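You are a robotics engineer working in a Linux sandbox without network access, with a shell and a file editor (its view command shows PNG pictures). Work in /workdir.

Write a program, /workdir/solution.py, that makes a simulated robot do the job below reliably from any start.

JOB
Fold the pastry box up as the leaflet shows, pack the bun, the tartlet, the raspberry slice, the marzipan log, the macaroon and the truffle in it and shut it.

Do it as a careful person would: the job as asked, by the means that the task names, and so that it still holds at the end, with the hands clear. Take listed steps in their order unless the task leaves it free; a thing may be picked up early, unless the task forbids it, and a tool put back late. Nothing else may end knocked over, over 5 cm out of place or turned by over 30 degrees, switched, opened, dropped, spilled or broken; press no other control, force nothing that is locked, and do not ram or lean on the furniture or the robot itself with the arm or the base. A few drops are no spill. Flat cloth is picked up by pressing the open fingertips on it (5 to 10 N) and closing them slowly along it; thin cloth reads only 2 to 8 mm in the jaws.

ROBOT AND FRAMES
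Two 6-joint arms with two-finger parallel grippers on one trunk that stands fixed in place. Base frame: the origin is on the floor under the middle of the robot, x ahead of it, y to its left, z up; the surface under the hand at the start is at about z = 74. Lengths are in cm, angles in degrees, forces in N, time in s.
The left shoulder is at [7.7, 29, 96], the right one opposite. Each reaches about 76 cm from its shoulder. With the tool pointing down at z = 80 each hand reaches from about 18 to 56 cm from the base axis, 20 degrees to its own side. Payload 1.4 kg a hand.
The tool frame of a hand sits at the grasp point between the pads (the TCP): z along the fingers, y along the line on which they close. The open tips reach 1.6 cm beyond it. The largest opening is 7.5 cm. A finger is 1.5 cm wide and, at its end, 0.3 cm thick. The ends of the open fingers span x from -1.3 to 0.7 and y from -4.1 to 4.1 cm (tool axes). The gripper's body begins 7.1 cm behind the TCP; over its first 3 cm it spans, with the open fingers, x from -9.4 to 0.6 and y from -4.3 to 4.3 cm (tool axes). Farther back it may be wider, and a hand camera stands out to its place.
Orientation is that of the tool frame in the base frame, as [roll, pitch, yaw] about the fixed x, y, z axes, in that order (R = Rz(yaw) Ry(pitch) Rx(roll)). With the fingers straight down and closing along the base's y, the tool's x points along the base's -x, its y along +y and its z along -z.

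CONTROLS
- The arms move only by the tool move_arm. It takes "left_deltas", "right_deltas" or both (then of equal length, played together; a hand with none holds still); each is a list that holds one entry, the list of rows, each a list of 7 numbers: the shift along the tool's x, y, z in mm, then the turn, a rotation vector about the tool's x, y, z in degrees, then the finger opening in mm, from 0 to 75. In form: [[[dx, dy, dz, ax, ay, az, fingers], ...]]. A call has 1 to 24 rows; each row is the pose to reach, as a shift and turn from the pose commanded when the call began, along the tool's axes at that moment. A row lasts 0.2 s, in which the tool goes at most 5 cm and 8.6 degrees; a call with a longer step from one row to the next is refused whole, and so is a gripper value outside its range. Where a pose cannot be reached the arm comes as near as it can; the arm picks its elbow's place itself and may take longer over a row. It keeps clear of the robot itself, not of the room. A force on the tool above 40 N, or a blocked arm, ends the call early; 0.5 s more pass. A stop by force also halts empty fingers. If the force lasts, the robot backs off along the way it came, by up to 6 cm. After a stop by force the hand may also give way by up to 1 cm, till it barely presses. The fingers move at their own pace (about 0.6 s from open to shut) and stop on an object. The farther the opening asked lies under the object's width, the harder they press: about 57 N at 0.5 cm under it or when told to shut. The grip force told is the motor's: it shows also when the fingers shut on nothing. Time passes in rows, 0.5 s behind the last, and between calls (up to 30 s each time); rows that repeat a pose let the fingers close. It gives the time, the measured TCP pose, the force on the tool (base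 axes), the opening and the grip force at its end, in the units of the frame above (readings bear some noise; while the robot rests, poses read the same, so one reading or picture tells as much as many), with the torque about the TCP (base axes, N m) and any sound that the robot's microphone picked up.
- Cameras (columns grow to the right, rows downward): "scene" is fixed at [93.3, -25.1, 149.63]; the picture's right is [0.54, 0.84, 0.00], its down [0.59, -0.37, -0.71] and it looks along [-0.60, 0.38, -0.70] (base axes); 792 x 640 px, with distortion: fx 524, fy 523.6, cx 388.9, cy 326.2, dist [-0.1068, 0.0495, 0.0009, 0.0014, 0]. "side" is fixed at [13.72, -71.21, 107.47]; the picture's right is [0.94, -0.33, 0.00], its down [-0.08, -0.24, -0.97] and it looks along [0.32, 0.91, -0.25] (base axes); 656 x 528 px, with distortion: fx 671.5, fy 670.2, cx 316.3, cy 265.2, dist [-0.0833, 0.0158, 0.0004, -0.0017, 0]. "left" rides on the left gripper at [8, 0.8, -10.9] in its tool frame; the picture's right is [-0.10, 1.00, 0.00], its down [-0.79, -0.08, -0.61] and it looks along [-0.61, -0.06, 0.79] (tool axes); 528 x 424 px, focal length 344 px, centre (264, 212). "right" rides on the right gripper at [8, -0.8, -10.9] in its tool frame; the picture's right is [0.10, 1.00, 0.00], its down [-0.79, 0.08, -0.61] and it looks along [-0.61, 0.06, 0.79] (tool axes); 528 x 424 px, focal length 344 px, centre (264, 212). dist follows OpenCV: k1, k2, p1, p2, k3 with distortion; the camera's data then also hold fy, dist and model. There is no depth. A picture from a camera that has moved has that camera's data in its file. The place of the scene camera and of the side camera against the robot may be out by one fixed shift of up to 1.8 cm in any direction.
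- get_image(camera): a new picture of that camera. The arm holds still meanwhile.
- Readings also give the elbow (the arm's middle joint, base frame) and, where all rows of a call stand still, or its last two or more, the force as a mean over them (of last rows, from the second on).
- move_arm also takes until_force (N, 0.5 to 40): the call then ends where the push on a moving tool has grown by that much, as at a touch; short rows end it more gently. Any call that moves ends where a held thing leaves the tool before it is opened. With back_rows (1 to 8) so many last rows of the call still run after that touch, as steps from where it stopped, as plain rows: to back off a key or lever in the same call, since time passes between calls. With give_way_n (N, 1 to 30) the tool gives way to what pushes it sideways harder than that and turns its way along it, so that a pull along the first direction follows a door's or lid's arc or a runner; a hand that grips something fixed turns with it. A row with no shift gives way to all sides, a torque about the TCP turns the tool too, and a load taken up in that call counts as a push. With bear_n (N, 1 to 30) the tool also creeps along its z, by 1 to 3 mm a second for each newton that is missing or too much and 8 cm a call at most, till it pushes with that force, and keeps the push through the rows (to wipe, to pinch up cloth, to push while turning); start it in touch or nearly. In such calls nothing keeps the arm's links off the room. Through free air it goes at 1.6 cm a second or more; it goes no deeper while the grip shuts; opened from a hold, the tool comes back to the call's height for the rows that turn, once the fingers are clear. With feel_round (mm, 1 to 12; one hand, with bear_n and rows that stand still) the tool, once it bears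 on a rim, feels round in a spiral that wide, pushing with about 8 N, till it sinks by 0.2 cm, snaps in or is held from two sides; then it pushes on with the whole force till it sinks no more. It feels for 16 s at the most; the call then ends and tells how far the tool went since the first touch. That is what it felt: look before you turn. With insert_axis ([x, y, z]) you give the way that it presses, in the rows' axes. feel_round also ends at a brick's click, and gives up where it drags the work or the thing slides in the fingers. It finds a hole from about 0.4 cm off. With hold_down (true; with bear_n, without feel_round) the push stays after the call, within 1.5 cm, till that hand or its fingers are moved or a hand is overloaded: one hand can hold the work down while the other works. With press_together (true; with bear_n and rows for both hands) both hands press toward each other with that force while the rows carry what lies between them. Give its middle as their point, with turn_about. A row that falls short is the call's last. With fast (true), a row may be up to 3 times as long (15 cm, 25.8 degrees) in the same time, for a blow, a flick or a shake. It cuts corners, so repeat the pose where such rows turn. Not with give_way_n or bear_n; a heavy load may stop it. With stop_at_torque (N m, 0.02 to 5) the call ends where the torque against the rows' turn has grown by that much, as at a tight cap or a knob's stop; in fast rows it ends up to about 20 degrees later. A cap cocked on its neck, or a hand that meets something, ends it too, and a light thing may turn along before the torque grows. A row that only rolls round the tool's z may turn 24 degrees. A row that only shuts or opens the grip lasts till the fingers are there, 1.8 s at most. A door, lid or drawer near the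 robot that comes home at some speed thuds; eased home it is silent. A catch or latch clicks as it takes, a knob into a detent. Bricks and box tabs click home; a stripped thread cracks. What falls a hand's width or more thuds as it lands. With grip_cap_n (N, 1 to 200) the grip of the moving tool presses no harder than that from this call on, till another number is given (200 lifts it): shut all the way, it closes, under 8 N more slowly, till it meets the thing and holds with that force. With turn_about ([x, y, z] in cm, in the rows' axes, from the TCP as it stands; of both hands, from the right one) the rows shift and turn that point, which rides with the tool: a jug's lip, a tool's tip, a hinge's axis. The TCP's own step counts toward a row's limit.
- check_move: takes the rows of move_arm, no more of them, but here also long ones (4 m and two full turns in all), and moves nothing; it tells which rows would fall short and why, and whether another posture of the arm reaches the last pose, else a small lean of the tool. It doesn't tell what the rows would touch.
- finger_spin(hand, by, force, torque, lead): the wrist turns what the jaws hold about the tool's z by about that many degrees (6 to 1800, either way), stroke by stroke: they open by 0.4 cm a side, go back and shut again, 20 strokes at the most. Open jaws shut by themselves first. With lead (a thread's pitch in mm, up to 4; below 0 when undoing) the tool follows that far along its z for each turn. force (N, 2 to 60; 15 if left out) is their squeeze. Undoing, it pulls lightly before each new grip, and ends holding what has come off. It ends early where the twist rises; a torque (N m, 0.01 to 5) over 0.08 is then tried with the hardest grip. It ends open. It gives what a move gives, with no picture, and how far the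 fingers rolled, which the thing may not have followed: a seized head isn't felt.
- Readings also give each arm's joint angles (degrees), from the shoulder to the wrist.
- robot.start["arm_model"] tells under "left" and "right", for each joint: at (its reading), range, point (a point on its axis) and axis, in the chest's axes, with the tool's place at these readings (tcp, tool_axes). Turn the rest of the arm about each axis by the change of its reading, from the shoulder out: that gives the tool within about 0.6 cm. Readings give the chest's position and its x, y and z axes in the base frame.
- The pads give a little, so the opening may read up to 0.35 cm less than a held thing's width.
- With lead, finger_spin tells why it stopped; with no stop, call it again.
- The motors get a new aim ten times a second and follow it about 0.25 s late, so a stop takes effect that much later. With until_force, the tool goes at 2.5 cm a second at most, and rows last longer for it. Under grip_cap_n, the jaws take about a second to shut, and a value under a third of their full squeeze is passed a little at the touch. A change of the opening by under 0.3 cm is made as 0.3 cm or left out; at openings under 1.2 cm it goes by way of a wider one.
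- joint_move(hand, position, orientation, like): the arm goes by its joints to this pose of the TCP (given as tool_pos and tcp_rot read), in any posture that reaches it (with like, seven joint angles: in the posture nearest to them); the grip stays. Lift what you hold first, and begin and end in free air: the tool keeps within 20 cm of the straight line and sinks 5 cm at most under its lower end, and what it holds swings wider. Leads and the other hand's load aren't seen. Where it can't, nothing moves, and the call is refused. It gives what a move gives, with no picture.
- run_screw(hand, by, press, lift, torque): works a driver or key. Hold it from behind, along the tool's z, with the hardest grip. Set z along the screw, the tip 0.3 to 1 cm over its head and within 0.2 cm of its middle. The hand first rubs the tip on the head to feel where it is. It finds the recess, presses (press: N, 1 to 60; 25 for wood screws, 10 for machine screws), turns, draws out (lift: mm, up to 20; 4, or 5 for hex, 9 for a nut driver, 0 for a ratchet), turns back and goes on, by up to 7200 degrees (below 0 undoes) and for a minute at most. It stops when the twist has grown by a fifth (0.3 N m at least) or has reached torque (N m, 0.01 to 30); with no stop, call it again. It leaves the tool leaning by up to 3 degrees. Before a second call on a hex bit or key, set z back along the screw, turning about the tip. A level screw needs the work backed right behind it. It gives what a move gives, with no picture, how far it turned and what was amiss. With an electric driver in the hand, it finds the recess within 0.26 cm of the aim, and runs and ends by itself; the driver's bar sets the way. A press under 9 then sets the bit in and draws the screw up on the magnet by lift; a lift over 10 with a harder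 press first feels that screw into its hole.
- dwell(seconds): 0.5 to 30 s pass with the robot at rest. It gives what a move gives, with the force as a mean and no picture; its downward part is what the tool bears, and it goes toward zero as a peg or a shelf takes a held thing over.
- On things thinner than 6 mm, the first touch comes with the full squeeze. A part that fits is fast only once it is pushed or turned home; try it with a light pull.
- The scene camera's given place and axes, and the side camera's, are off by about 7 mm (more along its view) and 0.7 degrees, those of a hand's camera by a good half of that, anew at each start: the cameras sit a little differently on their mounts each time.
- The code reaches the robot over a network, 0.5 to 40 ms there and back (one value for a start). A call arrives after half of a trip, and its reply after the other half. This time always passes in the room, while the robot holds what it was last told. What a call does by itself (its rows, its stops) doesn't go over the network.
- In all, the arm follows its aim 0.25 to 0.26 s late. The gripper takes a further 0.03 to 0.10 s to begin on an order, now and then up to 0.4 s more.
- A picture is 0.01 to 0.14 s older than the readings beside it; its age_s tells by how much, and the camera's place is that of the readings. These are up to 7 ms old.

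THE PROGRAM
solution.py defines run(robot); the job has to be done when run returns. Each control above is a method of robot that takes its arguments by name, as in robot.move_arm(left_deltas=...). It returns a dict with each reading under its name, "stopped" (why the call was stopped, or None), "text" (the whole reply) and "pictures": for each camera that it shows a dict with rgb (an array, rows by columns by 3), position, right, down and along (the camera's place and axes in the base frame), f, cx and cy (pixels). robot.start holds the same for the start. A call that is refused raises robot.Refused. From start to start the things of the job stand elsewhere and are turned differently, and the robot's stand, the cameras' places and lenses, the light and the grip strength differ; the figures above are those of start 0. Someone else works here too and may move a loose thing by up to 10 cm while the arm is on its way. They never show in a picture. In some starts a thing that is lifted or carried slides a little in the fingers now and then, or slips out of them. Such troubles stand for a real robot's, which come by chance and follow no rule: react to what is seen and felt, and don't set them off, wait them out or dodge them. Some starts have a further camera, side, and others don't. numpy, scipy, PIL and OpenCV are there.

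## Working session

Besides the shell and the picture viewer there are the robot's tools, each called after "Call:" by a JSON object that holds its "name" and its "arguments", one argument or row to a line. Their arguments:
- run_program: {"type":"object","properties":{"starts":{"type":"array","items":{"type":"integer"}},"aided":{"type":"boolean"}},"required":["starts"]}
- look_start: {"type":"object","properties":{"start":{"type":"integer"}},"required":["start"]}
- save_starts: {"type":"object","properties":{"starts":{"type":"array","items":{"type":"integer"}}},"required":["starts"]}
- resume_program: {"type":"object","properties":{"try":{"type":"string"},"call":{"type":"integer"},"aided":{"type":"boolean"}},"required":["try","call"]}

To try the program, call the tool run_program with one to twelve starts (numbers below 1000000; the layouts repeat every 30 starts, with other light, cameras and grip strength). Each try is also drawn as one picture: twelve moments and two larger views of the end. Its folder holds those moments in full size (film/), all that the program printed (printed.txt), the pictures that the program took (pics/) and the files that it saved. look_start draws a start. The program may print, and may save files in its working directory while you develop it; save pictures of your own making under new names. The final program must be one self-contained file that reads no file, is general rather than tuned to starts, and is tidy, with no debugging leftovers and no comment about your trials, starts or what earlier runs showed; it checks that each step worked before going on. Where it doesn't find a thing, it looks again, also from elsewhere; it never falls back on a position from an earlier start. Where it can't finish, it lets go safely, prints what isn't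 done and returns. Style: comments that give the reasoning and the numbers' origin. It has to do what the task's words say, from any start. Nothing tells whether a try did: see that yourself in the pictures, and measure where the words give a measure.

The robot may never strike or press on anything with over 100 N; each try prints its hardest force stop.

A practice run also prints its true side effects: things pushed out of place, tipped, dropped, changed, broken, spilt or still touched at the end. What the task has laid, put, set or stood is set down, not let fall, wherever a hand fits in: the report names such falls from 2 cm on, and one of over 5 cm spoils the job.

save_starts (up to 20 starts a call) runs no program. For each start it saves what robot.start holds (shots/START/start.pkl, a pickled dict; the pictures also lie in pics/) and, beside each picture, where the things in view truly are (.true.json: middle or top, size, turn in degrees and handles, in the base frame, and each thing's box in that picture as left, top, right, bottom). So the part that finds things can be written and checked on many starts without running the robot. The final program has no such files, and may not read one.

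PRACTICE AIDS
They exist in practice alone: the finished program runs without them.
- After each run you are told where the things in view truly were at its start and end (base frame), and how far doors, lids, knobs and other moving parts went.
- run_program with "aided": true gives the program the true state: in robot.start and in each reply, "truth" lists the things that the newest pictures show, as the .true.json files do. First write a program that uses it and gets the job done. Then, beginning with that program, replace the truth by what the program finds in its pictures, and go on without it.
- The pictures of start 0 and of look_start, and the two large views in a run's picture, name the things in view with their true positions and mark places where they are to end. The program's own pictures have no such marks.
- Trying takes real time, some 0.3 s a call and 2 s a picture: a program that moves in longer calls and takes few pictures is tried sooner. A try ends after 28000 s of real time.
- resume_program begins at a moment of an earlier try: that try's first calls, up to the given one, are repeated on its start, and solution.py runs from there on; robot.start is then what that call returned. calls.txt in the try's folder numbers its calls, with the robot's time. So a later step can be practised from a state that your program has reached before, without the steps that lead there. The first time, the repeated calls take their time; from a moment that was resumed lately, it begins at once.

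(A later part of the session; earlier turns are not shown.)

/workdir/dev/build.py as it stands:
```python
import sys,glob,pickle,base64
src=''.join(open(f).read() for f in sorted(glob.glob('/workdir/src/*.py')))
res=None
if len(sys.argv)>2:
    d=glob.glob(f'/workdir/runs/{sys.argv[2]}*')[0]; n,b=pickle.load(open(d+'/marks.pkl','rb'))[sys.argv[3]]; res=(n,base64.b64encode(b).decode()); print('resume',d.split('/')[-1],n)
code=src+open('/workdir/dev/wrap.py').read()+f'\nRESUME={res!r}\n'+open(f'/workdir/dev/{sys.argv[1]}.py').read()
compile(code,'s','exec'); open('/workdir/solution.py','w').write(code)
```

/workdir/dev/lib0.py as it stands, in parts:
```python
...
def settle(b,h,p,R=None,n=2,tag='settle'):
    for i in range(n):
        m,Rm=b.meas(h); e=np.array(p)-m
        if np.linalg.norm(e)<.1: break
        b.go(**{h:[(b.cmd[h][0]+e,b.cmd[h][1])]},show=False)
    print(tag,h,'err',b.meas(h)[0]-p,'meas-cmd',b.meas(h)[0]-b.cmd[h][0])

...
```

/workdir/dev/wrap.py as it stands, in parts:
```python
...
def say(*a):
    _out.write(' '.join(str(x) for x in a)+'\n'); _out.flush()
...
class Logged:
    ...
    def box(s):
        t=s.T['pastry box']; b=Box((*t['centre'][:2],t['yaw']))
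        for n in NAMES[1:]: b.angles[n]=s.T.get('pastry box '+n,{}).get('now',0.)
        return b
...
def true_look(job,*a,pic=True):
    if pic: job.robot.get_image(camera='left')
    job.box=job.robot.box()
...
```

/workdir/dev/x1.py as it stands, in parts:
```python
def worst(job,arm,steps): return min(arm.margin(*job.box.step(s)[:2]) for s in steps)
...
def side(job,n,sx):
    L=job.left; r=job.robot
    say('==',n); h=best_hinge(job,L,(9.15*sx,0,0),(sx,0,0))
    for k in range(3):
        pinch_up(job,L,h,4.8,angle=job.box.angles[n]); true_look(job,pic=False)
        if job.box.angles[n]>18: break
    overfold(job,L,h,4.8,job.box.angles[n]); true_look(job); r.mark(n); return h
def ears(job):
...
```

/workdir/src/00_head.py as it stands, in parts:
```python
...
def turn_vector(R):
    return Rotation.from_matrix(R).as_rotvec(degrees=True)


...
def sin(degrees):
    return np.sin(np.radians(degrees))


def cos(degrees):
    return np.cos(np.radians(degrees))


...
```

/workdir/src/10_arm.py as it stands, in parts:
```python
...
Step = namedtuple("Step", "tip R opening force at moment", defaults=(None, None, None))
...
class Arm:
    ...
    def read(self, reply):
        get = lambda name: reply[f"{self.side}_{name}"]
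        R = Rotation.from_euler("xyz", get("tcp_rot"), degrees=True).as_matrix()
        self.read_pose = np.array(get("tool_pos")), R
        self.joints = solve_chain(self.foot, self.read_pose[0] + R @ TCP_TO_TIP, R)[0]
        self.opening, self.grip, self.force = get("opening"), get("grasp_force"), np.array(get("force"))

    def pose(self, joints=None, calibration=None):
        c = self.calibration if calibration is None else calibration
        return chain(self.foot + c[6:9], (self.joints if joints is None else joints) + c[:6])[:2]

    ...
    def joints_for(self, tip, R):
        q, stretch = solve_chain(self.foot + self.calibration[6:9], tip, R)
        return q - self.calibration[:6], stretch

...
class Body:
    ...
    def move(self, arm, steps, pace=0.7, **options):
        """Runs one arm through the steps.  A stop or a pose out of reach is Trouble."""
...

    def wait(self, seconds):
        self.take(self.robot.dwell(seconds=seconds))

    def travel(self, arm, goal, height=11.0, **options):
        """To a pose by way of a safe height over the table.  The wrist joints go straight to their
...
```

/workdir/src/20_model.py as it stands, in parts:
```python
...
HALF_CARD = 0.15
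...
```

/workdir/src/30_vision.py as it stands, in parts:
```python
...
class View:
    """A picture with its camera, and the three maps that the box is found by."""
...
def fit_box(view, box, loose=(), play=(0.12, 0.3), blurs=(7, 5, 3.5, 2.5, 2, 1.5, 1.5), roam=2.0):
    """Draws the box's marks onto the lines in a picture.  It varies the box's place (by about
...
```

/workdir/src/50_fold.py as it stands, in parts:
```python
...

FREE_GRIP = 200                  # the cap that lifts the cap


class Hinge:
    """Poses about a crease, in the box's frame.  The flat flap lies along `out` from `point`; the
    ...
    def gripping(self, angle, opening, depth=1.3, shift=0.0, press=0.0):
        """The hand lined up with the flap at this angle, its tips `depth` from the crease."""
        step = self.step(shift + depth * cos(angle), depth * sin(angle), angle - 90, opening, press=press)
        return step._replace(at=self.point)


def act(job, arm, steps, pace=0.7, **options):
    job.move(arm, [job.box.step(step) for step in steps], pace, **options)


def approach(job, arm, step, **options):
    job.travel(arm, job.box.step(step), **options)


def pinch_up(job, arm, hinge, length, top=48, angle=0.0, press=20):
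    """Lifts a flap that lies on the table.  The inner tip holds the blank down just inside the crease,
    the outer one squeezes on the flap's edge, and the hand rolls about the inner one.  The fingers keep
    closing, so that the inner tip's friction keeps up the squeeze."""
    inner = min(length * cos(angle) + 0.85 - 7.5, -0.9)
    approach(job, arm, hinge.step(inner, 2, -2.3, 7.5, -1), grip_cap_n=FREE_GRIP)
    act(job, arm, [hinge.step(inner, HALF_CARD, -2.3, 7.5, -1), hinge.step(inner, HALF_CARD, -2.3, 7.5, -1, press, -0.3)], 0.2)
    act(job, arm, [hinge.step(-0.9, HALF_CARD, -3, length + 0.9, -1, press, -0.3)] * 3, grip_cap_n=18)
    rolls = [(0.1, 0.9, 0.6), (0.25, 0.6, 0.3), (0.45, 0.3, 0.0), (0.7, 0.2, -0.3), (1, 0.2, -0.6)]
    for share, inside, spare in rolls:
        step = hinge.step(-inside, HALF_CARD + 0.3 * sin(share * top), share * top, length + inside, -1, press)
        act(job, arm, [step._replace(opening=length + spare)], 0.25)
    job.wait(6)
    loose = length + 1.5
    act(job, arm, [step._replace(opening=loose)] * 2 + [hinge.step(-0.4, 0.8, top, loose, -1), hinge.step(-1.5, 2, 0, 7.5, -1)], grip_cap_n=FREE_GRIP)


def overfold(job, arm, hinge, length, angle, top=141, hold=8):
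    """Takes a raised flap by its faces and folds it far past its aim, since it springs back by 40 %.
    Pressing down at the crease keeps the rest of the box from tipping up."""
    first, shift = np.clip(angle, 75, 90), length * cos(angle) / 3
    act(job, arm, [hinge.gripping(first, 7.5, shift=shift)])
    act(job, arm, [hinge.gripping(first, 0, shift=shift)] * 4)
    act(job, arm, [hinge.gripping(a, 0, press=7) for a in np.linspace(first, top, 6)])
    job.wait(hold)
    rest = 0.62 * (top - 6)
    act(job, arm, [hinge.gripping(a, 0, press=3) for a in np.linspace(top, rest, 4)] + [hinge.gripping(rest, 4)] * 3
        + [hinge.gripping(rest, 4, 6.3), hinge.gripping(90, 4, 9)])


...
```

Call:
{"name": "resume_program", "arguments": {
  "try": "021_start13",
  "call": 19,
  "aided": true
}}

```text
start 13: the program ran to its end; ended at 54 s after 10 calls; force stops 1, the hardest at 59 N; side effects: none; picture: runs/022_start13/film.png
truly, at the start (base frame, cm): pastry box middle [45.7, 24.9, 74.1], turned -1.0 degrees; bun middle [53.2, -25.6, 75.8], turned 120.0 degrees; pastry box inside top [45.7, 25.0, 74.3], turned -1.0 degrees; tartlet middle [48.4, -17.3, 75.6], turned 120.0 degrees; raspberry slice middle [60.6, -21.3, 75.7], turned 120.0 degrees; marzipan log middle [55.7, -13.0, 75.9], turned 120.0 degrees; macaroon middle [67.9, -17.0, 75.9], turned 120.0 degrees; truffle middle [63.1, -8.7, 75.9], turned 120.0 degrees; pastry box left front ear middle [33.9, 14.4, 74.1], turned to -0.0 degrees (shut 90.0, open 0.0); pastry box inner wall middle [45.3, 8.9, 74.1], turned to -0.0 degrees (shut 90.0, open 0.0); pastry box wall top middle [45.3, 11.5, 74.1], turned to -0.0 degrees (shut 90.0, open 0.0); pastry box front wall middle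 [45.4, 14.3, 74.1], turned to -0.0 degrees (shut 90.0, open 0.0); pastry box left side middle [34.1, 25.2, 74.1], turned to 0.0 degrees (shut 90.0, open 0.0); pastry box right front ear middle [57.0, 13.8, 74.1], turned to -0.0 degrees (shut 90.0, open 0.0); pastry box left back ear middle [34.4, 35.7, 74.1], turned to 0.0 degrees (shut 90.0, open 0.0); pastry box right side middle [57.2, 24.6, 74.1], turned to 0.0 degrees (shut 90.0, open 0.0)
truly, at the end (base frame, cm): pastry box middle [47.5, 24.4, 74.2], turned -4.0 degrees; bun middle [53.2, -25.6, 75.8], turned 120.0 degrees; pastry box inside top [47.5, 24.6, 74.3], turned -4.0 degrees; tartlet middle [48.4, -17.3, 75.6], turned 120.0 degrees; raspberry slice middle [60.6, -21.3, 75.7], turned 120.0 degrees; marzipan log middle [55.7, -13.0, 75.9], turned 120.0 degrees; macaroon middle [67.9, -17.0, 75.9], turned 120.0 degrees; truffle middle [63.1, -8.7, 75.9], turned 120.0 degrees; pastry box left side middle [35.9, 25.2, 74.2], turned to 2.0 degrees (shut 90.0, open 0.0); pastry box left back ear middle [36.7, 35.7, 74.3], turned to 0.9 degrees (shut 90.0, open 0.0); pastry box left front ear middle [35.2, 14.5, 74.3], turned to 0.3 degrees (shut 90.0, open 0.0); pastry box back wall middle [48.2, 35.0, 74.2], turned to -0.0 degrees (shut 90.0, open 0.0); pastry box front wall middle [46.8, 13.9, 74.2], turned to 0.5 degrees (shut 90.0, open 0.0); pastry box wall top middle [46.6, 11.1, 74.2], turned to -0.1 degrees (shut 90.0, open 0.0); pastry box inner wall middle [46.4, 8.5, 74.2], turned to -0.0 degrees (shut 90.0, open 0.0); pastry box left lid wing middle [38.4, 46.0, 74.2], turned to 0.0 degrees (shut 90.0, open 0.0)
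truly, parts that move: pastry box left front ear turns from 90 (shut) to 0 (open) degrees: -0 at the start, -0 to 0.3 on the way, 0.3 at the end; pastry box inner wall turns from 90 (shut) to 0 (open) degrees: -0 at the start, -0 to -0 on the way, -0 at the end; pastry box wall top turns from 90 (shut) to 0 (open) degrees: -0 at the start, -0.1 to -0 on the way, -0.1 at the end; pastry box front wall turns from 90 (shut) to 0 (open) degrees: -0 at the start, -0 to 0.5 on the way, 0.5 at the end; pastry box left side turns from 90 (shut) to 0 (open) degrees: 0 at the start, 0 to 16.7 on the way, 2 at the end; pastry box right front ear turns from 90 (shut) to 0 (open) degrees: -0 at the start, -0 to -0 on the way, -0 at the end; pastry box left back ear turns from 90 (shut) to 0 (open) degrees: 0 at the start, 0 to 0.9 on the way, 0.9 at the end; pastry box right side turns from 90 (shut) to 0 (open) degrees: 0 at the start, 0 to 0 on the way, 0 at the end
```

```bash
cd /workdir; ls runs | tail -1; cat runs/022*/out.txt
```

```text
022_start13
== left side
flip [ -8. -10.]
20 l -10.5,0.0,2.21 z3,0 o7.50 g0 f-0,0,3 @45.7,24.9,-1.0 t0
21 l -11.7,0.2,-0.49 z1,1 o7.50 g0 f0,1,14
22 l -11.3,0.1,-0.49 z2,1 o6.32 g11 f2,0,13 @45.3,24.9,-2.0 t0
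23 l -11.6,0.1,-0.11 z-6,1 o5.61 g7 f-2,0,16 lS=10
24 l -11.5,0.1,0.16 z-13,1 o5.24 g6 f-3,1,14 lS=17
25 l -11.3,0.1,0.48 z-21,1 o4.74 g0 f-4,1,16 lS=1
26 l -10.8,0.1,0.80 z-33,0 o4.37 g0 f-5,1,16
27 l -10.4,0.2,1.05 z-45,0 o4.19 g0 f-25,2,24
28 l -10.3,0.3,1.00 z-45,0 o4.19 g0 f-22,1,24 @45.6,24.8,-2.0 t0
   NOTE 29 ['stopped in row 1 (left hand): the force on the tool passed its limit at 59 N (the readings are from after the stop); the commanded pose is now the measured one']
29 l -11.3,0.3,2.20 z-43,-1 o5.74 g0 f6,-0,-3 lBE=1 @47.5,24.4,-4.0 t0
,pic=False)
    ~~~~~~~~^^^^^^^^^^^^^^^^^^^^^^^^^^^^^^^^^^^^^
  File "solution.py", line 681, in pinch_up
    act(job, arm, [step._replace(opening=loose)] * 2 + [hinge.step(-0.4, 0.8, top, loose, -1), hinge.step(-1.5, 2, 0, 7.5, -1)], grip_cap_n=FREE_GRIP)
    ~~~^^^^^^^^^^^^^^^^^^^^^^^^^^^^^^^^^^^^^^^^^^^^^^^^^^^^^^^^^^^^^^^^^^^^^^^^^^^^^^^^^^^^^^^^^^^^^^^^^^^^^^^^^^^^^^^^^^^^^^^^^^^^^^^^^^^^^^^^^^^^^^^
  File "solution.py", line 660, in act
    job.move(arm, [job.box.step(step) for step in steps], pace, **options)
    ~~~~~~~~^^^^^^^^^^^^^^^^^^^^^^^^^^^^^^^^^^^^^^^^^^^^^^^^^^^^^^^^^^^^^^
  File "solution.py", line 221, in move
    raise Trouble(reply["stopped"] or f"the {arm.side} hand fell short of a pose")
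<run_path>.Trouble: stopped in row 1 (left hand): the force on the tool passed its limit at 59 N (the readings are from after the stop); the commanded pose is now the measured one
```

```bash
cd /workdir; cat > dev/x2.py <<'E'
exec_x1=None
def pinch(job,arm,hinge,length,cap,press,rolls,sink,hold=5):
    inner=length+0.55-7.5; z=HALF_CARD-sink
    approach(job, arm, hinge.step(inner, 2, -2.3, 7.5, -1), grip_cap_n=FREE_GRIP)
    act(job, arm, [hinge.step(inner, HALF_CARD, -2.3, 7.5, -1), hinge.step(inner, z, -2.3, 7.5, -1, press, -0.4)], 0.2)
    act(job, arm, [hinge.step(inner+.55, z, -2.5, 6.4, -1, press, -0.4)._replace(opening=length-.3)] * 7, grip_cap_n=cap)
    for roll in rolls:
        b=max(arm.opening-length,0)
        step=hinge.step(-b, z+0.3*sin(roll), roll, arm.opening, -1, press)
        act(job, arm, [step._replace(opening=length-.3)], 0.3)
        if arm.grip<2: break
    else: job.wait(hold)
    loose=min(7.5,arm.opening+1.5)
    act(job, arm, [step._replace(opening=loose)] * 2 + [hinge.step(-b, HALF_CARD, roll, loose, -1)],.25, grip_cap_n=FREE_GRIP)
    act(job, arm, [hinge.step(-b, 1, roll, 7.5, -1), hinge.step(-2, 2, 0, 7.5, -1)])
def main(job):
    L=job.left; r=job.robot; true_look(job)
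    h=Hinge((0,0,0),(1,0,0),1)
    approach(job,L,h.step(-4,2,0,7.5))
    for z,P in((.6,0),(.15,0),(.15,4),(0,9),(-.2,14),(-.4,19),(-.5,24)):
        act(job,L,[h.step(-4,z,0,7.5,0,P)]*3,.2)
        if P in(4,24) or z>.5:
            v=View(r.get_image(camera='left')['pictures']['left'],L); f=fit_box(v,job.box,play=(.5,1),roam=.01)
            say('  seen shift',f.eye+16*f.axes[:,2]-v.eye-16*v.axes[:,2],turn_vector(f.axes@v.axes.T),round(f.support,2))
    act(job,L,[h.step(-4,2,0,7.5)],.2)
    say('== left side'); pinch(job,L,Hinge((-9.15,0,0),(-1,0,0),1),4.8,9,22,(10,20,30),.5); true_look(job,pic=False)
    say('== lid flap'); pinch(job,L,Hinge((-3,28.3,0),(0,1,0),1),3.97,9,22,(10,20,30),.5); true_look(job,pic=False)
    say('== wing'); pinch(job,L,Hinge((-8.67,22,0),(-1,0,0),1),3.96,12,22,(10,20,30),.5)
E
python dev/build.py x2 021 cal
```

```text
resume 021_start13 19
```

Call:
{"name": "resume_program", "arguments": {
  "try": "021_start13",
  "call": 19,
  "aided": true
}}

```text
start 13: the program ran to its end; ended at 99 s after 34 calls; force stops 0; side effects: none; picture: runs/023_start13/film.png
truly, at the start (base frame, cm): pastry box middle [45.7, 24.9, 74.1], turned -1.0 degrees; bun middle [53.2, -25.6, 75.8], turned 120.0 degrees; pastry box inside top [45.7, 25.0, 74.3], turned -1.0 degrees; tartlet middle [48.4, -17.3, 75.6], turned 120.0 degrees; raspberry slice middle [60.6, -21.3, 75.7], turned 120.0 degrees; marzipan log middle [55.7, -13.0, 75.9], turned 120.0 degrees; macaroon middle [67.9, -17.0, 75.9], turned 120.0 degrees; truffle middle [63.1, -8.7, 75.9], turned 120.0 degrees; pastry box left front ear middle [33.9, 14.4, 74.1], turned to -0.0 degrees (shut 90.0, open 0.0); pastry box inner wall middle [45.3, 8.9, 74.1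], turned to -0.0 degrees (shut 90.0, open 0.0); pastry box wall top middle [45.3, 11.5, 74.1], turned to -0.0 degrees (shut 90.0, open 0.0); pastry box front wall middle [45.4, 14.3, 74.1], turned to -0.0 degrees (shut 90.0, open 0.0); pastry box left side middle [34.1, 25.2, 74.1], turned to 0.0 degrees (shut 90.0, open 0.0); pastry box right front ear middle [57.0, 13.8, 74.1], turned to -0.0 degrees (shut 90.0, open 0.0); pastry box left back ear middle [34.4, 35.7, 74.1], turned to 0.0 degrees (shut 90.0, open 0.0); pastry box right side middle [57.2, 24.6, 74.1], turned to 0.0 degrees (shut 90.0, open 0.0)
truly, at the end (base frame, cm): pastry box middle [45.6, 25.1, 74.2], turned -2.0 degrees; bun middle [53.2, -25.6, 75.8], turned 120.0 degrees; pastry box inside top [45.6, 25.3, 74.3], turned -2.0 degrees; tartlet middle [48.4, -17.3, 75.6], turned 120.0 degrees; raspberry slice middle [60.6, -21.3, 75.7], turned 120.0 degrees; marzipan log middle [55.7, -13.0, 75.9], turned 120.0 degrees; macaroon middle [67.9, -17.0, 75.9], turned 120.0 degrees; truffle middle [63.1, -8.7, 75.9], turned 120.0 degrees; pastry box left lid wing middle [35.6, 46.3, 74.2], turned to 2.9 degrees (shut 90.0, open 0.0); pastry box lid middle [46.1, 45.8, 74.1], turned to 0.1 degrees (shut 90.0, open 0.0); pastry box left back ear middle [34.3, 36.0, 74.2], turned to 0.1 degrees (shut 90.0, open 0.0); pastry box lid flap middle [46.4, 55.3, 74.4], turned to 6.8 degrees (shut 90.0, open 0.0); pastry box back wall middle [45.9, 35.7, 74.2], turned to -0.1 degrees (shut 90.0, open 0.0); pastry box right lid wing middle [56.7, 45.8, 74.2], turned to 0.3 degrees (shut 90.0, open 0.0); pastry box left side middle [34.0, 25.4, 74.2], turned to 0.1 degrees (shut 90.0, open 0.0); pastry box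 right back ear middle [57.4, 35.3, 74.2], turned to 0.0 degrees (shut 90.0, open 0.0)
truly, parts that move: pastry box left front ear turns from 90 (shut) to 0 (open) degrees: -0 at the start, -0 to -0 on the way, 0 at the end; pastry box inner wall turns from 90 (shut) to 0 (open) degrees: -0 at the start, -0 to -0 on the way, -0 at the end; pastry box wall top turns from 90 (shut) to 0 (open) degrees: -0 at the start, -0 to -0 on the way, -0 at the end; pastry box front wall turns from 90 (shut) to 0 (open) degrees: -0 at the start, -0 to -0 on the way, 0 at the end; pastry box left side turns from 90 (shut) to 0 (open) degrees: 0 at the start, 0 to 0.1 on the way, 0.1 at the end; pastry box right front ear turns from 90 (shut) to 0 (open) degrees: -0 at the start, -0 to -0 on the way, -0 at the end; pastry box left back ear turns from 90 (shut) to 0 (open) degrees: 0 at the start, 0 to 0.1 on the way, 0.1 at the end; pastry box right side turns from 90 (shut) to 0 (open) degrees: 0 at the start, 0 to 0 on the way, 0 at the end
```

```bash
cd /workdir; cat runs/$(ls runs | tail -1)/out.txt
```

```text
21 l -3.8,0.3,1.76 z0,0 o7.50 g0 f-2,-1,2 @45.7,24.9,-1.0 t0
22 l -3.8,0.2,0.49 z0,0 o7.50 g0 f-0,-0,2
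  seen shift [ 0.13 -0.03  0.04] [-0.07  0.21 -0.05] 0.68
24 l -3.8,0.2,0.13 z0,0 o7.50 g0 f-0,-0,2
25 l -4.0,0.1,-0.15 z-0,-0 o7.50 g0 f2,-1,4
  seen shift [0.15 0.02 0.03] [-0.08  0.13  0.09] 0.76
27 l -4.0,0.0,-0.29 z-0,-0 o7.50 g0 f-1,0,8
28 l -4.1,-0.1,-0.38 z-0,-0 o7.50 g0 f-2,1,13
29 l -4.1,-0.1,-0.50 z-0,-0 o7.50 g0 f2,0,19
30 l -4.2,-0.1,-0.62 z-0,-0 o7.50 g0 f2,0,23
  seen shift [0.35 0.16 0.45] [-0.06 -0.2   0.24] 0.75
32 l -4.1,0.0,1.70 z-1,-0 o7.50 g0 f2,-0,-3 @45.6,24.9,-2.0 t0
== left side
33 l -11.9,-0.8,10.94 z1,-0 o7.50 g0 f4,-1,0
34 l -10.7,-0.4,2.27 z3,-0 o7.50 g0 f-0,0,3
35 l -11.7,0.1,-0.54 z1,1 o7.50 g0 f1,-1,19
36 l -11.3,0.0,-0.63 z2,1 o6.35 g6 f-2,0,21
37 l -10.7,0.1,-0.03 z-10,0 o4.96 g0 f-1,-1,19
38 l -11.0,-0.2,0.66 z-11,-0 o6.45 g0 f3,-2,-3
39 l -10.7,-0.2,1.81 z-1,-0 o7.47 g0 f5,0,-3
== lid flap
40 l -2.8,27.2,11.18 z0,-2 o7.47 g0 f-5,-4,-2
41 l -2.8,29.1,2.09 z0,-2 o7.47 g0 f1,1,2
42 l -3.0,29.1,-0.74 z-0,-2 o7.44 g0 f-1,-1,20
43 l -3.0,29.0,-0.73 z-0,-2 o7.01 g6 f0,-1,20
44 l -2.9,28.7,0.02 z0,9 o6.73 g8 f4,3,19 LF=20
45 l -3.1,27.6,0.21 z0,18 o4.59 g0 f-2,-1,20 LF=7 @45.6,25.2,-2.0 t0
46 l -2.9,28.2,1.15 z0,20 o6.08 g0 f5,3,-2
47 l -2.9,29.9,2.21 z0,0 o7.50 g0 f-9,-6,1
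== wing
48 l -9.2,22.2,2.32 z2,0 o7.50 g0 f0,-0,3
49 l -10.0,22.1,-0.66 z1,1 o7.47 g0 f-2,-0,21
50 l -9.9,22.1,-0.69 z2,0 o7.01 g12 f-1,-0,21
51 l -8.4,22.1,-0.14 z-10,1 o4.96 g0 f-2,-2,20 lW=3 @45.5,25.2,-1.0 t0
52 l -8.9,21.8,0.67 z-11,-0 o6.45 g0 f-3,-0,-1
53 l -10.4,21.9,1.82 z-1,-0 o7.50 g0 f4,2,-2 @45.6,25.1,-2.0 t0
```

```bash
cd /workdir; cat > dev/x2.py <<'E'
def pinch(job,arm,hinge,length,cap,press,rolls,inward=5,b0=.7,pace=.15,hold=2,share=-.65,angle=0):
    inner=min(length*cos(angle)+0.8-7.5,-b0); z=HALF_CARD-.2-.022*press
    def on(b,roll,o,sh=-1,inw=inward):
        s=hinge.step(-b, z+0.3*sin(max(roll,0)), roll, o, -1, press, sh); return s._replace(force=s.force-inw*hinge.out)
    approach(job, arm, hinge.step(inner, 2, -2.3, 7.5, -1), grip_cap_n=FREE_GRIP)
    act(job, arm, [hinge.step(inner, 0, -2.3, 7.5, -1), on(-inner,-2.3,7.5,share,0)], 0.2)
    o=min(length+b0,7.5)
    act(job, arm, [on(b0,-3,o,share,0)]*3)
    act(job, arm, [on(b0,-3,o,share)._replace(opening=length-.5)]*4,.3, grip_cap_n=cap)
    for roll in rolls:
        b=max(arm.opening-length,0)
        step=on(b,roll,arm.opening)._replace(opening=length-.5)
        act(job, arm, [step], pace)
        if arm.grip<2: break
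        job.wait(hold)
    loose=min(7.5,arm.opening+1.5)
    act(job, arm, [on(b,roll,arm.opening,-1,0)._replace(opening=loose)] * 2 + [hinge.step(-b, 0, roll, loose, -1)],.25, grip_cap_n=FREE_GRIP)
    act(job, arm, [hinge.step(-b, 1, roll, 7.5, -1), hinge.step(-2, 2, 0, 7.5, -1)])
def main(job):
    L=job.left; r=job.robot; true_look(job)
    say('== left side'); pinch(job,L,Hinge((-9.15,0,0),(-1,0,0),1),4.8,13,23,(12,22,33)); true_look(job,pic=False)
    say('== lid flap'); pinch(job,L,Hinge((-3,28.3,0),(0,1,0),1),3.97,13,23,(12,22,33,48)); true_look(job,pic=False)
    say('== wing'); pinch(job,L,Hinge((-8.67,22,0),(-1,0,0),1),3.96,13,23,(12,22,33),inward=0)
E
python dev/build.py x2 021 cal
```

```text
resume 021_start13 19
```

Call:
{"name": "resume_program", "arguments": {
  "try": "021_start13",
  "call": 19,
  "aided": true
}}

```text
start 13: the program ran to its end; ended at 131 s after 40 calls; force stops 0; side effects: none; picture: runs/024_start13/film.png
truly, at the start (base frame, cm): pastry box middle [45.7, 24.9, 74.1], turned -1.0 degrees; bun middle [53.2, -25.6, 75.8], turned 120.0 degrees; pastry box inside top [45.7, 25.0, 74.3], turned -1.0 degrees; tartlet middle [48.4, -17.3, 75.6], turned 120.0 degrees; raspberry slice middle [60.6, -21.3, 75.7], turned 120.0 degrees; marzipan log middle [55.7, -13.0, 75.9], turned 120.0 degrees; macaroon middle [67.9, -17.0, 75.9], turned 120.0 degrees; truffle middle [63.1, -8.7, 75.9], turned 120.0 degrees; pastry box left front ear middle [33.9, 14.4, 74.1], turned to -0.0 degrees (shut 90.0, open 0.0); pastry box inner wall middle [45.3, 8.9, 74.1], turned to -0.0 degrees (shut 90.0, open 0.0); pastry box wall top middle [45.3, 11.5, 74.1], turned to -0.0 degrees (shut 90.0, open 0.0); pastry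 box front wall middle [45.4, 14.3, 74.1], turned to -0.0 degrees (shut 90.0, open 0.0); pastry box left side middle [34.1, 25.2, 74.1], turned to 0.0 degrees (shut 90.0, open 0.0); pastry box right front ear middle [57.0, 13.8, 74.1], turned to -0.0 degrees (shut 90.0, open 0.0); pastry box left back ear middle [34.4, 35.7, 74.1], turned to 0.0 degrees (shut 90.0, open 0.0); pastry box right side middle [57.2, 24.6, 74.1], turned to 0.0 degrees (shut 90.0, open 0.0)
truly, at the end (base frame, cm): pastry box middle [46.0, 24.3, 74.2], turned -3.0 degrees; bun middle [53.2, -25.6, 75.8], turned 120.0 degrees; pastry box inside top [46.1, 24.5, 74.3], turned -3.0 degrees; tartlet middle [48.4, -17.3, 75.6], turned 120.0 degrees; raspberry slice middle [60.6, -21.3, 75.7], turned 120.0 degrees; marzipan log middle [55.7, -13.0, 75.9], turned 120.0 degrees; macaroon middle [67.9, -17.0, 75.9], turned 120.0 degrees; truffle middle [63.1, -8.7, 75.9], turned 120.0 degrees; pastry box left lid wing middle [36.7, 45.7, 74.6], turned to 15.7 degrees (shut 90.0, open 0.0); pastry box lid middle [47.1, 44.9, 74.1], turned to 0.0 degrees (shut 90.0, open 0.0); pastry box left back ear middle [35.2, 35.4, 74.9], turned to 0.1 degrees (shut 90.0, open 0.0); pastry box lid flap middle [47.6, 54.3, 75.0], turned to 24.7 degrees (shut 90.0, open 0.0); pastry box back wall middle [46.6, 34.8, 74.2], turned to -0.1 degrees (shut 90.0, open 0.0); pastry box right lid wing middle [57.7, 44.6, 74.2], turned to 0.4 degrees (shut 90.0, open 0.0); pastry box left side middle [34.6, 24.9, 74.9], turned to 18.7 degrees (shut 90.0, open 0.0); pastry box right back ear middle [58.1, 34.2, 74.2], turned to 0.6 degrees (shut 90.0, open 0.0)
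truly, parts that move: pastry box left front ear turns from 90 (shut) to 0 (open) degrees: -0 at the start, -0 to 0.1 on the way, 0.1 at the end; pastry box inner wall turns from 90 (shut) to 0 (open) degrees: -0 at the start, -0 to -0 on the way, -0 at the end; pastry box wall top turns from 90 (shut) to 0 (open) degrees: -0 at the start, -0 to -0 on the way, -0 at the end; pastry box front wall turns from 90 (shut) to 0 (open) degrees: -0 at the start, -0 to 0.4 on the way, 0.3 at the end; pastry box left side turns from 90 (shut) to 0 (open) degrees: 0 at the start, 0 to 42 on the way, 18.7 at the end; pastry box right front ear turns from 90 (shut) to 0 (open) degrees: -0 at the start, -0 to -0 on the way, -0 at the end; pastry box left back ear turns from 90 (shut) to 0 (open) degrees: 0 at the start, 0 to 0.2 on the way, 0.1 at the end; pastry box right side turns from 90 (shut) to 0 (open) degrees: 0 at the start, 0 to 0 on the way, 0 at the end
```

```bash
cd /workdir; cat runs/$(ls runs | tail -1)/out.txt
```

```text
== left side
21 l -10.5,0.0,2.25 z3,0 o7.50 g0 f1,-1,3 @45.7,24.9,-1.0 t0
22 l -11.6,0.2,-0.70 z1,1 o7.50 g0 f-3,1,25
23 l -11.8,0.1,-0.74 z1,1 o5.77 g17 f-1,0,24 @45.7,24.9,-2.0 t0
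24 l -11.3,0.1,-0.58 z3,1 o5.70 g13 f-5,1,24
25 l -11.1,0.0,0.11 z-12,0 o5.64 g8 f-9,1,22 lS=18
26 l -11.0,0.0,0.11 z-12,0 o5.64 g8 f-7,1,22
27 l -10.8,-0.0,0.50 z-21,-0 o5.52 g12 f-11,2,24 lS=29
28 l -10.8,0.0,0.51 z-21,-0 o5.52 g12 f-7,1,23
29 l -10.5,0.1,0.90 z-32,-0 o5.27 g8 f-9,0,23 lS=42
30 l -10.5,0.1,0.90 z-32,-0 o5.27 g8 f-8,1,23
31 l -11.5,-0.2,2.00 z-34,-1 o6.79 g0 f2,-0,1 lS=19
32 l -10.9,-0.2,1.96 z-0,-0 o7.47 g0 f6,-1,-2
== lid flap
33 l -2.8,27.5,11.28 z0,-2 o7.47 g0 f-9,-6,-1
34 l -2.8,29.4,2.58 z0,-2 o7.47 g0 f1,-0,1
35 l -3.0,29.3,-0.79 z-0,-2 o7.47 g0 f-4,-4,22
36 l -2.9,30.2,-0.74 z0,-3 o4.74 g6 f-2,-3,22 LF=2 @45.8,24.5,-2.0 t0
37 l -2.8,29.8,-0.79 z0,-3 o4.65 g11 f-1,2,22
38 l -3.0,29.5,-0.38 z0,9 o4.56 g17 f1,6,23 LF=17
39 l -3.0,29.5,-0.38 z0,9 o4.56 g16 f1,6,22
40 l -3.1,29.3,-0.01 z0,19 o4.50 g11 f3,6,23 LF=29
41 l -3.1,29.3,-0.02 z0,19 o4.46 g11 f1,5,23
42 l -3.1,29.3,0.31 z0,30 o4.09 g8 f1,4,22 LF=40
43 l -3.1,29.3,0.30 z0,30 o4.09 g8 f-0,4,22
44 l -3.1,29.3,0.55 z0,45 o3.63 g11 f-0,5,24 LF=51
45 l -3.1,29.3,0.54 z0,45 o3.63 g11 f1,4,24
46 l -3.0,30.3,2.19 z0,49 o5.12 g0 f-2,-1,1 LF=25
47 l -3.0,30.4,2.16 z-0,1 o7.50 g0 f-6,-4,2
== wing
48 l -9.6,22.1,2.20 z2,0 o7.50 g0 f-0,0,2
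49 l -10.2,22.3,-0.72 z1,1 o7.50 g0 f-3,-2,23
50 l -10.9,22.2,-0.70 z2,1 o4.93 g15 f1,1,22 lW=1 @46.0,24.4,-3.0 t0
51 l -10.9,22.2,-0.70 z2,1 o4.90 g13 f1,1,22
52 l -10.6,22.2,-0.09 z-11,-0 o4.84 g8 f-4,-0,22 lW=19
53 l -10.6,22.2,-0.08 z-11,-0 o4.84 g8 f-3,-0,21
54 l -10.4,22.2,0.29 z-21,-0 o4.65 g8 f-3,-1,21 lW=31
55 l -10.5,22.2,0.29 z-21,-0 o4.50 g8 f-2,0,21 lW=30
56 l -10.4,22.2,0.50 z-32,-0 o3.75 g5 f-0,2,20 lW=37
57 l -10.5,22.2,0.50 z-33,-0 o3.63 g10 f-3,-1,21
58 l -11.3,22.1,1.62 z-34,-0 o5.12 g0 f3,2,0 lW=16
59 l -11.0,21.8,1.89 z-0,-0 o7.50 g0 f5,3,-2
```

```bash
cd /workdir; python - <<'E'
s=open('src/50_fold.py').read()
a=s.index('def pinch_up'); b=s.index('def overfold')
s=s[:a]+'''def pinch_up(job, arm, hinge, length, rolls, angle=0.0, inside=0.7, hold=2):
    """Lifts a flap that lies on the table.  The inner tip holds the blank down just inside the crease,
    the outer one squeezes on the flap's edge, and the hand rolls about the inner one.  A press of 23 N
    gives that tip the friction for a squeeze of 13 N.  Tells the last roll at which the flap was held."""
    def pressing(inside, roll, opening, share=-1.0, inward=3):
        step = hinge.step(-inside, HALF_CARD - SINK + 0.3 * sin(max(roll, 0)), roll, opening, -1, PRESS, share)
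        return step._replace(force=step.force - inward * hinge.out)

    level = -2.3                                          # the inner tip stands on card, the outer on the table
    landing = max(7.5 - length * cos(angle) - 0.7, inside)
    approach(job, arm, hinge.step(-landing, 1.2 + 0.5 * length * sin(angle), level, 7.5, -1), grip_cap_n=FREE_GRIP)
    act(job, arm, [hinge.step(-landing, 0, level, 7.5, -1), pressing(landing, level, 7.5, -0.65, 0)], 0.2)
    snug = min(length + inside, 7.5)
    act(job, arm, [pressing(inside, -3, snug, -0.65, 0)] * 3)
    act(job, arm, [pressing(inside, -3, snug, -0.65)._replace(opening=length - 0.5)] * 4, 0.3, grip_cap_n=14)
    held = 0
    for roll in rolls:
        inside = max(arm.opening - length, 0)
        act(job, arm, [pressing(inside, roll, arm.opening)._replace(opening=length - 0.5)], 0.15)
        if arm.grip < 2:
            break
        job.wait(hold)
        held = roll
    loose = min(7.5, arm.opening + 1.5)
    act(job, arm, [pressing(inside, roll, arm.opening, inward=0)._replace(opening=loose)] * 2
        + [hinge.step(-inside, 0, roll, loose, -1)], 0.25, grip_cap_n=FREE_GRIP)
    act(job, arm, [hinge.step(-inside, 1, roll, 7.5, -1), hinge.step(-2, 2, 0, 7.5, -1)])
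    return held


'''+s[b:]
s=s.replace('''FREE_GRIP = 200                  # the cap that lifts the cap
''','''FREE_GRIP = 200                  # the cap that lifts the cap
PRESS, SINK = 23, 0.7            # under this press the pads and the links give by this much, unread
''').replace('''    job.travel(arm, job.box.step(step), **options)
''','''    job.travel(arm, job.box.step(step), **options)
    job.settle(arm, job.box.step(step))
''')
open('src/50_fold.py','w').write(s)
s=open('src/10_arm.py').read()
s=s.replace('''    def wait(self''','''    def settle(self, arm, step):
        """Friction leaves the wrist joints up to 2 degrees short.  Aiming as far beyond brings them
        home, and the same friction then keeps them there."""
        goal = arm.joints_for(step.tip, step.R)[0]
        if np.linalg.norm(arm.pose()[0] - step.tip) > 0.25 or abs(goal - arm.joints).max() > 1:
            beyond = Step(*arm.pose(goal + np.clip(goal - arm.joints, -3, 3)), step.opening)
            self.move(arm, [beyond] * 3 + [step])

    def wait(self''')
open('src/10_arm.py','w').write(s)
s=open('dev/x1.py').read()
s=s.replace('''    for k in range(3):
        pinch_up(job,L,h,4.8,angle=job.box.angles[n]); true_look(job,pic=False)
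        if job.box.angles[n]>18: break
    overfold(job,L,h,4.8,job.box.angles[n]);''','''    top=max(t for t in range(100,142) if worst(job,L,[h.gripping(t,0)])>2); rmax=max(t for t in range(20,49) if worst(job,L,[h.step(0,0,t,4.5,-1)])>6); say('top',top,rmax)
    for k in range(3):
        pinch_up(job,L,h,4.8,np.linspace(0,rmax,4)[1:],angle=job.box.angles[n]); true_look(job,pic=False)
        if job.box.angles[n]>16: break
    overfold(job,L,h,4.8,job.box.angles[n],top);''')
open('dev/x1.py','w').write(s)
E
python dev/build.py x1 021 cal
```

```text
resume 021_start13 19
```

Call:
{"name": "resume_program", "arguments": {
  "try": "021_start13",
  "call": 19,
  "aided": true
}}

```text
start 13: the program ran to its end; ended at 79 s after 22 calls; force stops 1, the hardest at 49 N; side effects: gift is still touched; picture: runs/025_start13/film.png
truly, at the start (base frame, cm): pastry box middle [45.7, 24.9, 74.1], turned -1.0 degrees; bun middle [53.2, -25.6, 75.8], turned 120.0 degrees; pastry box inside top [45.7, 25.0, 74.3], turned -1.0 degrees; tartlet middle [48.4, -17.3, 75.6], turned 120.0 degrees; raspberry slice middle [60.6, -21.3, 75.7], turned 120.0 degrees; marzipan log middle [55.7, -13.0, 75.9], turned 120.0 degrees; macaroon middle [67.9, -17.0, 75.9], turned 120.0 degrees; truffle middle [63.1, -8.7, 75.9], turned 120.0 degrees; pastry box left front ear middle [33.9, 14.4, 74.1], turned to -0.0 degrees (shut 90.0, open 0.0); pastry box inner wall middle [45.3, 8.9, 74.1], turned to -0.0 degrees (shut 90.0, open 0.0); pastry box wall top middle [45.3, 11.5, 74.1], turned to -0.0 degrees (shut 90.0, open 0.0); pastry box front wall middle [45.4, 14.3, 74.1], turned to -0.0 degrees (shut 90.0, open 0.0); pastry box left side middle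 [34.1, 25.2, 74.1], turned to 0.0 degrees (shut 90.0, open 0.0); pastry box right front ear middle [57.0, 13.8, 74.1], turned to -0.0 degrees (shut 90.0, open 0.0); pastry box left back ear middle [34.4, 35.7, 74.1], turned to 0.0 degrees (shut 90.0, open 0.0); pastry box right side middle [57.2, 24.6, 74.1], turned to 0.0 degrees (shut 90.0, open 0.0)
truly, at the end (base frame, cm): pastry box middle [47.0, 24.9, 74.1], turned -2.0 degrees; bun middle [53.2, -25.6, 75.8], turned 120.0 degrees; pastry box inside top [47.0, 25.0, 74.3], turned -2.0 degrees; tartlet middle [48.4, -17.3, 75.6], turned 120.0 degrees; raspberry slice middle [60.6, -21.3, 75.7], turned 120.0 degrees; marzipan log middle [55.7, -13.0, 75.9], turned 120.0 degrees; macaroon middle [67.9, -17.0, 75.9], turned 120.0 degrees; truffle middle [63.1, -8.7, 75.9], turned 120.0 degrees; pastry box left side middle [35.8, 25.3, 75.4], turned to 30.5 degrees (shut 90.0, open 0.0); pastry box left back ear middle [36.1, 35.8, 75.4], turned to 0.3 degrees (shut 90.0, open 0.0); pastry box left front ear middle [35.4, 14.5, 75.4], turned to 1.1 degrees (shut 90.0, open 0.0); pastry box back wall middle [47.3, 35.4, 74.2], turned to 0.0 degrees (shut 90.0, open 0.0); pastry box front wall middle [46.6, 14.3, 74.2], turned to 0.7 degrees (shut 90.0, open 0.0); pastry box wall top middle [46.5, 11.6, 74.2], turned to 0.1 degrees (shut 90.0, open 0.0); pastry box inner wall middle [46.4, 8.9, 74.2], turned to 0.0 degrees (shut 90.0, open 0.0); pastry box left lid wing middle [37.2, 46.2, 74.2], turned to 0.1 degrees (shut 90.0, open 0.0)
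truly, parts that move: pastry box left front ear turns from 90 (shut) to 0 (open) degrees: -0 at the start, -0 to 1.3 on the way, 1.1 at the end; pastry box inner wall turns from 90 (shut) to 0 (open) degrees: -0 at the start, -0 to -0 on the way, 0 at the end; pastry box wall top turns from 90 (shut) to 0 (open) degrees: -0 at the start, -0 to 0.1 on the way, 0.1 at the end; pastry box front wall turns from 90 (shut) to 0 (open) degrees: -0 at the start, -0 to 1 on the way, 0.7 at the end; pastry box left side turns from 90 (shut) to 0 (open) degrees: 0 at the start, 0 to 60.5 on the way, 30.5 at the end; pastry box right front ear turns from 90 (shut) to 0 (open) degrees: -0 at the start, -0 to -0 on the way, -0 at the end; pastry box left back ear turns from 90 (shut) to 0 (open) degrees: 0 at the start, 0 to 0.3 on the way, 0.3 at the end; pastry box right side turns from 90 (shut) to 0 (open) degrees: 0 at the start, 0 to 0 on the way, 0 at the end
```

```bash
cd /workdir; cat runs/$(ls runs | tail -1)/out.txt
```

```text
== left side
flip [ -8. -10.]
top 134 45
20 l -10.5,-0.1,1.43 z3,0 o7.50 g0 f0,-0,3 @45.7,24.9,-1.0 t0
21 l -11.0,-0.0,1.11 z2,0 o7.50 g0 f3,-0,-1
22 l -11.8,0.2,-0.72 z1,1 o7.50 g0 f-1,1,22
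23 l -11.9,0.1,-0.72 z1,1 o5.70 g13 f1,1,22 F=1 @45.7,24.9,-2.0 t0
24 l -11.4,0.1,-0.57 z2,1 o5.67 g10 f-1,1,23
25 l -11.1,0.0,0.20 z-14,0 o5.55 g12 f-8,2,24 lS=21
26 l -11.1,0.0,0.21 z-14,0 o5.55 g12 f-6,1,23
27 l -11.0,0.2,0.64 z-29,1 o4.53 g0 f-5,-0,21 lS=14 @46.1,25.0,-1.0 t0
28 l -12.1,0.1,1.70 z-32,0 o6.01 g0 f4,1,-1
29 l -11.4,-0.0,1.88 z-1,0 o7.50 g0 f3,1,-1
30 l -10.6,0.1,1.83 z3,0 o7.50 g0 f-3,-1,3
31 l -10.9,-0.0,1.45 z2,-0 o7.50 g0 f3,0,-1
32 l -11.7,0.4,-0.68 z1,1 o7.50 g0 f-2,-0,25
33 l -11.7,0.2,-0.74 z2,1 o5.58 g6 f2,0,22 lS=14 lFE=1
34 l -11.4,0.2,-0.59 z3,1 o5.18 g12 f-2,1,22
35 l -11.2,0.1,0.14 z-14,1 o5.02 g12 f-5,1,23 lS=34
36 l -11.2,0.1,0.14 z-14,1 o5.02 g12 f-6,1,22
37 l -11.2,0.2,0.60 z-29,1 o4.34 g4 f-5,1,22 lS=46 @46.7,25.0,-1.0 t0
38 l -11.2,0.2,0.60 z-29,1 o4.34 g3 f-5,1,22
39 l -10.7,0.3,0.96 z-43,0 o4.34 g3 f-3,-0,22 lS=60
40 l -10.7,0.2,0.96 z-43,0 o4.34 g2 f-6,0,24
   NOTE 41 ['stopped in row 2 (left hand): the force on the tool passed its limit at 49 N (the readings are from after the stop); the commanded pose is now the measured one']
41 l -11.4,0.2,2.04 z-44,-1 o5.12 g0 f3,-1,-2 lS=30 @47.0,24.9,-2.0 t0
^^^^^^^^^^^^^
  File "solution.py", line 701, in pinch_up
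    act(job, arm, [pressing(inside, roll, arm.opening, inward=0)._replace(opening=loose)] * 2
    ~~~^^^^^^^^^^^^^^^^^^^^^^^^^^^^^^^^^^^^^^^^^^^^^^^^^^^^^^^^^^^^^^^^^^^^^^^^^^^^^^^^^^^^^^
        + [hinge.step(-inside, 0, roll, loose, -1)], 0.25, grip_cap_n=FREE_GRIP)
        ^^^^^^^^^^^^^^^^^^^^^^^^^^^^^^^^^^^^^^^^^^^^^^^^^^^^^^^^^^^^^^^^^^^^^^^^
  File "solution.py", line 669, in act
    job.move(arm, [job.box.step(step) for step in steps], pace, **options)
    ~~~~~~~~^^^^^^^^^^^^^^^^^^^^^^^^^^^^^^^^^^^^^^^^^^^^^^^^^^^^^^^^^^^^^^
  File "solution.py", line 221, in move
    raise Trouble(reply["stopped"] or f"the {arm.side} hand fell short of a pose")
<run_path>.Trouble: stopped in row 2 (left hand): the force on the tool passed its limit at 49 N (the readings are from after the stop); the commanded pose is now the measured one
```

```bash
cd /workdir; python - <<'E'
s=open('src/50_fold.py').read()
a=s.index('    loose = min(7.5, arm.opening + 1.5)'); b=s.index('    return held')
s=s[:a]+'''    # The press goes first: opening under it would wedge the inner tip into the table.
    act(job, arm, [hinge.step(-inside, 0.8, roll, arm.opening, -1)._replace(opening=arm.aim_opening)], 0.4)
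    act(job, arm, [hinge.step(-inside - 0.5, 1.2, roll, 6.5, -1), hinge.step(-2, 2, 0, 7.5, -1)], grip_cap_n=FREE_GRIP)
'''+s[b:]
s=s.replace('opening=length - 0.5','opening=length - 0.8')
open('src/50_fold.py','w').write(s)
E
python dev/build.py x1 021 cal
```

```text
resume 021_start13 19
```

Call:
{"name": "resume_program", "arguments": {
  "try": "021_start13",
  "call": 19,
  "aided": true
}}

```text
start 13: the program ran to its end; ended at 80 s after 23 calls; force stops 1, the hardest at 40 N; side effects: none; picture: runs/026_start13/film.png
truly, at the start (base frame, cm): pastry box middle [45.7, 24.9, 74.1], turned -1.0 degrees; bun middle [53.2, -25.6, 75.8], turned 120.0 degrees; pastry box inside top [45.7, 25.0, 74.3], turned -1.0 degrees; tartlet middle [48.4, -17.3, 75.6], turned 120.0 degrees; raspberry slice middle [60.6, -21.3, 75.7], turned 120.0 degrees; marzipan log middle [55.7, -13.0, 75.9], turned 120.0 degrees; macaroon middle [67.9, -17.0, 75.9], turned 120.0 degrees; truffle middle [63.1, -8.7, 75.9], turned 120.0 degrees; pastry box left front ear middle [33.9, 14.4, 74.1], turned to -0.0 degrees (shut 90.0, open 0.0); pastry box inner wall middle [45.3, 8.9, 74.1], turned to -0.0 degrees (shut 90.0, open 0.0); pastry box wall top middle [45.3, 11.5, 74.1], turned to -0.0 degrees (shut 90.0, open 0.0); pastry box front wall middle [45.4, 14.3, 74.1], turned to -0.0 degrees (shut 90.0, open 0.0); pastry box left side middle [34.1, 25.2, 74.1], turned to 0.0 degrees (shut 90.0, open 0.0); pastry box right front ear middle [57.0, 13.8, 74.1], turned to -0.0 degrees (shut 90.0, open 0.0); pastry box left back ear middle [34.4, 35.7, 74.1], turned to 0.0 degrees (shut 90.0, open 0.0); pastry box right side middle [57.2, 24.6,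 74.1], turned to 0.0 degrees (shut 90.0, open 0.0)
truly, at the end (base frame, cm): pastry box middle [47.1, 24.9, 74.2], turned -1.0 degrees; bun middle [53.2, -25.6, 75.8], turned 120.0 degrees; pastry box inside top [47.1, 25.1, 74.3], turned -1.0 degrees; tartlet middle [48.4, -17.3, 75.6], turned 120.0 degrees; raspberry slice middle [60.6, -21.3, 75.7], turned 120.0 degrees; marzipan log middle [55.7, -13.0, 75.9], turned 120.0 degrees; macaroon middle [67.9, -17.0, 75.9], turned 120.0 degrees; truffle middle [63.1, -8.7, 75.9], turned 120.0 degrees; pastry box left side middle [35.7, 25.1, 75.0], turned to 19.3 degrees (shut 90.0, open 0.0); pastry box left front ear middle [35.5, 14.3, 75.0], turned to 1.1 degrees (shut 90.0, open 0.0); pastry box left back ear middle [35.9, 35.6, 74.9], turned to 0.1 degrees (shut 90.0, open 0.0); pastry box front wall middle [46.9, 14.3, 74.2], turned to 0.2 degrees (shut 90.0, open 0.0); pastry box back wall middle [47.3, 35.5, 74.2], turned to -0.0 degrees (shut 90.0, open 0.0); pastry box wall top middle [46.9, 11.6, 74.2], turned to -0.0 degrees (shut 90.0, open 0.0); pastry box inner wall middle [46.8, 8.9, 74.2], turned to -0.0 degrees (shut 90.0, open 0.0); pastry box right side middle [58.7, 24.7, 74.2], turned to 0.1 degrees (shut 90.0, open 0.0)
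truly, parts that move: pastry box left front ear turns from 90 (shut) to 0 (open) degrees: -0 at the start, -0 to 1.2 on the way, 1.1 at the end; pastry box inner wall turns from 90 (shut) to 0 (open) degrees: -0 at the start, -0 to -0 on the way, -0 at the end; pastry box wall top turns from 90 (shut) to 0 (open) degrees: -0 at the start, -0 to -0 on the way, -0 at the end; pastry box front wall turns from 90 (shut) to 0 (open) degrees: -0 at the start, -0 to 0.5 on the way, 0.2 at the end; pastry box left side turns from 90 (shut) to 0 (open) degrees: 0 at the start, 0 to 45.7 on the way, 19.3 at the end; pastry box right front ear turns from 90 (shut) to 0 (open) degrees: -0 at the start, -0 to -0 on the way, -0 at the end; pastry box left back ear turns from 90 (shut) to 0 (open) degrees: 0 at the start, 0 to 0.1 on the way, 0.1 at the end; pastry box right side turns from 90 (shut) to 0 (open) degrees: 0 at the start, 0 to 0.1 on the way, 0.1 at the end
```

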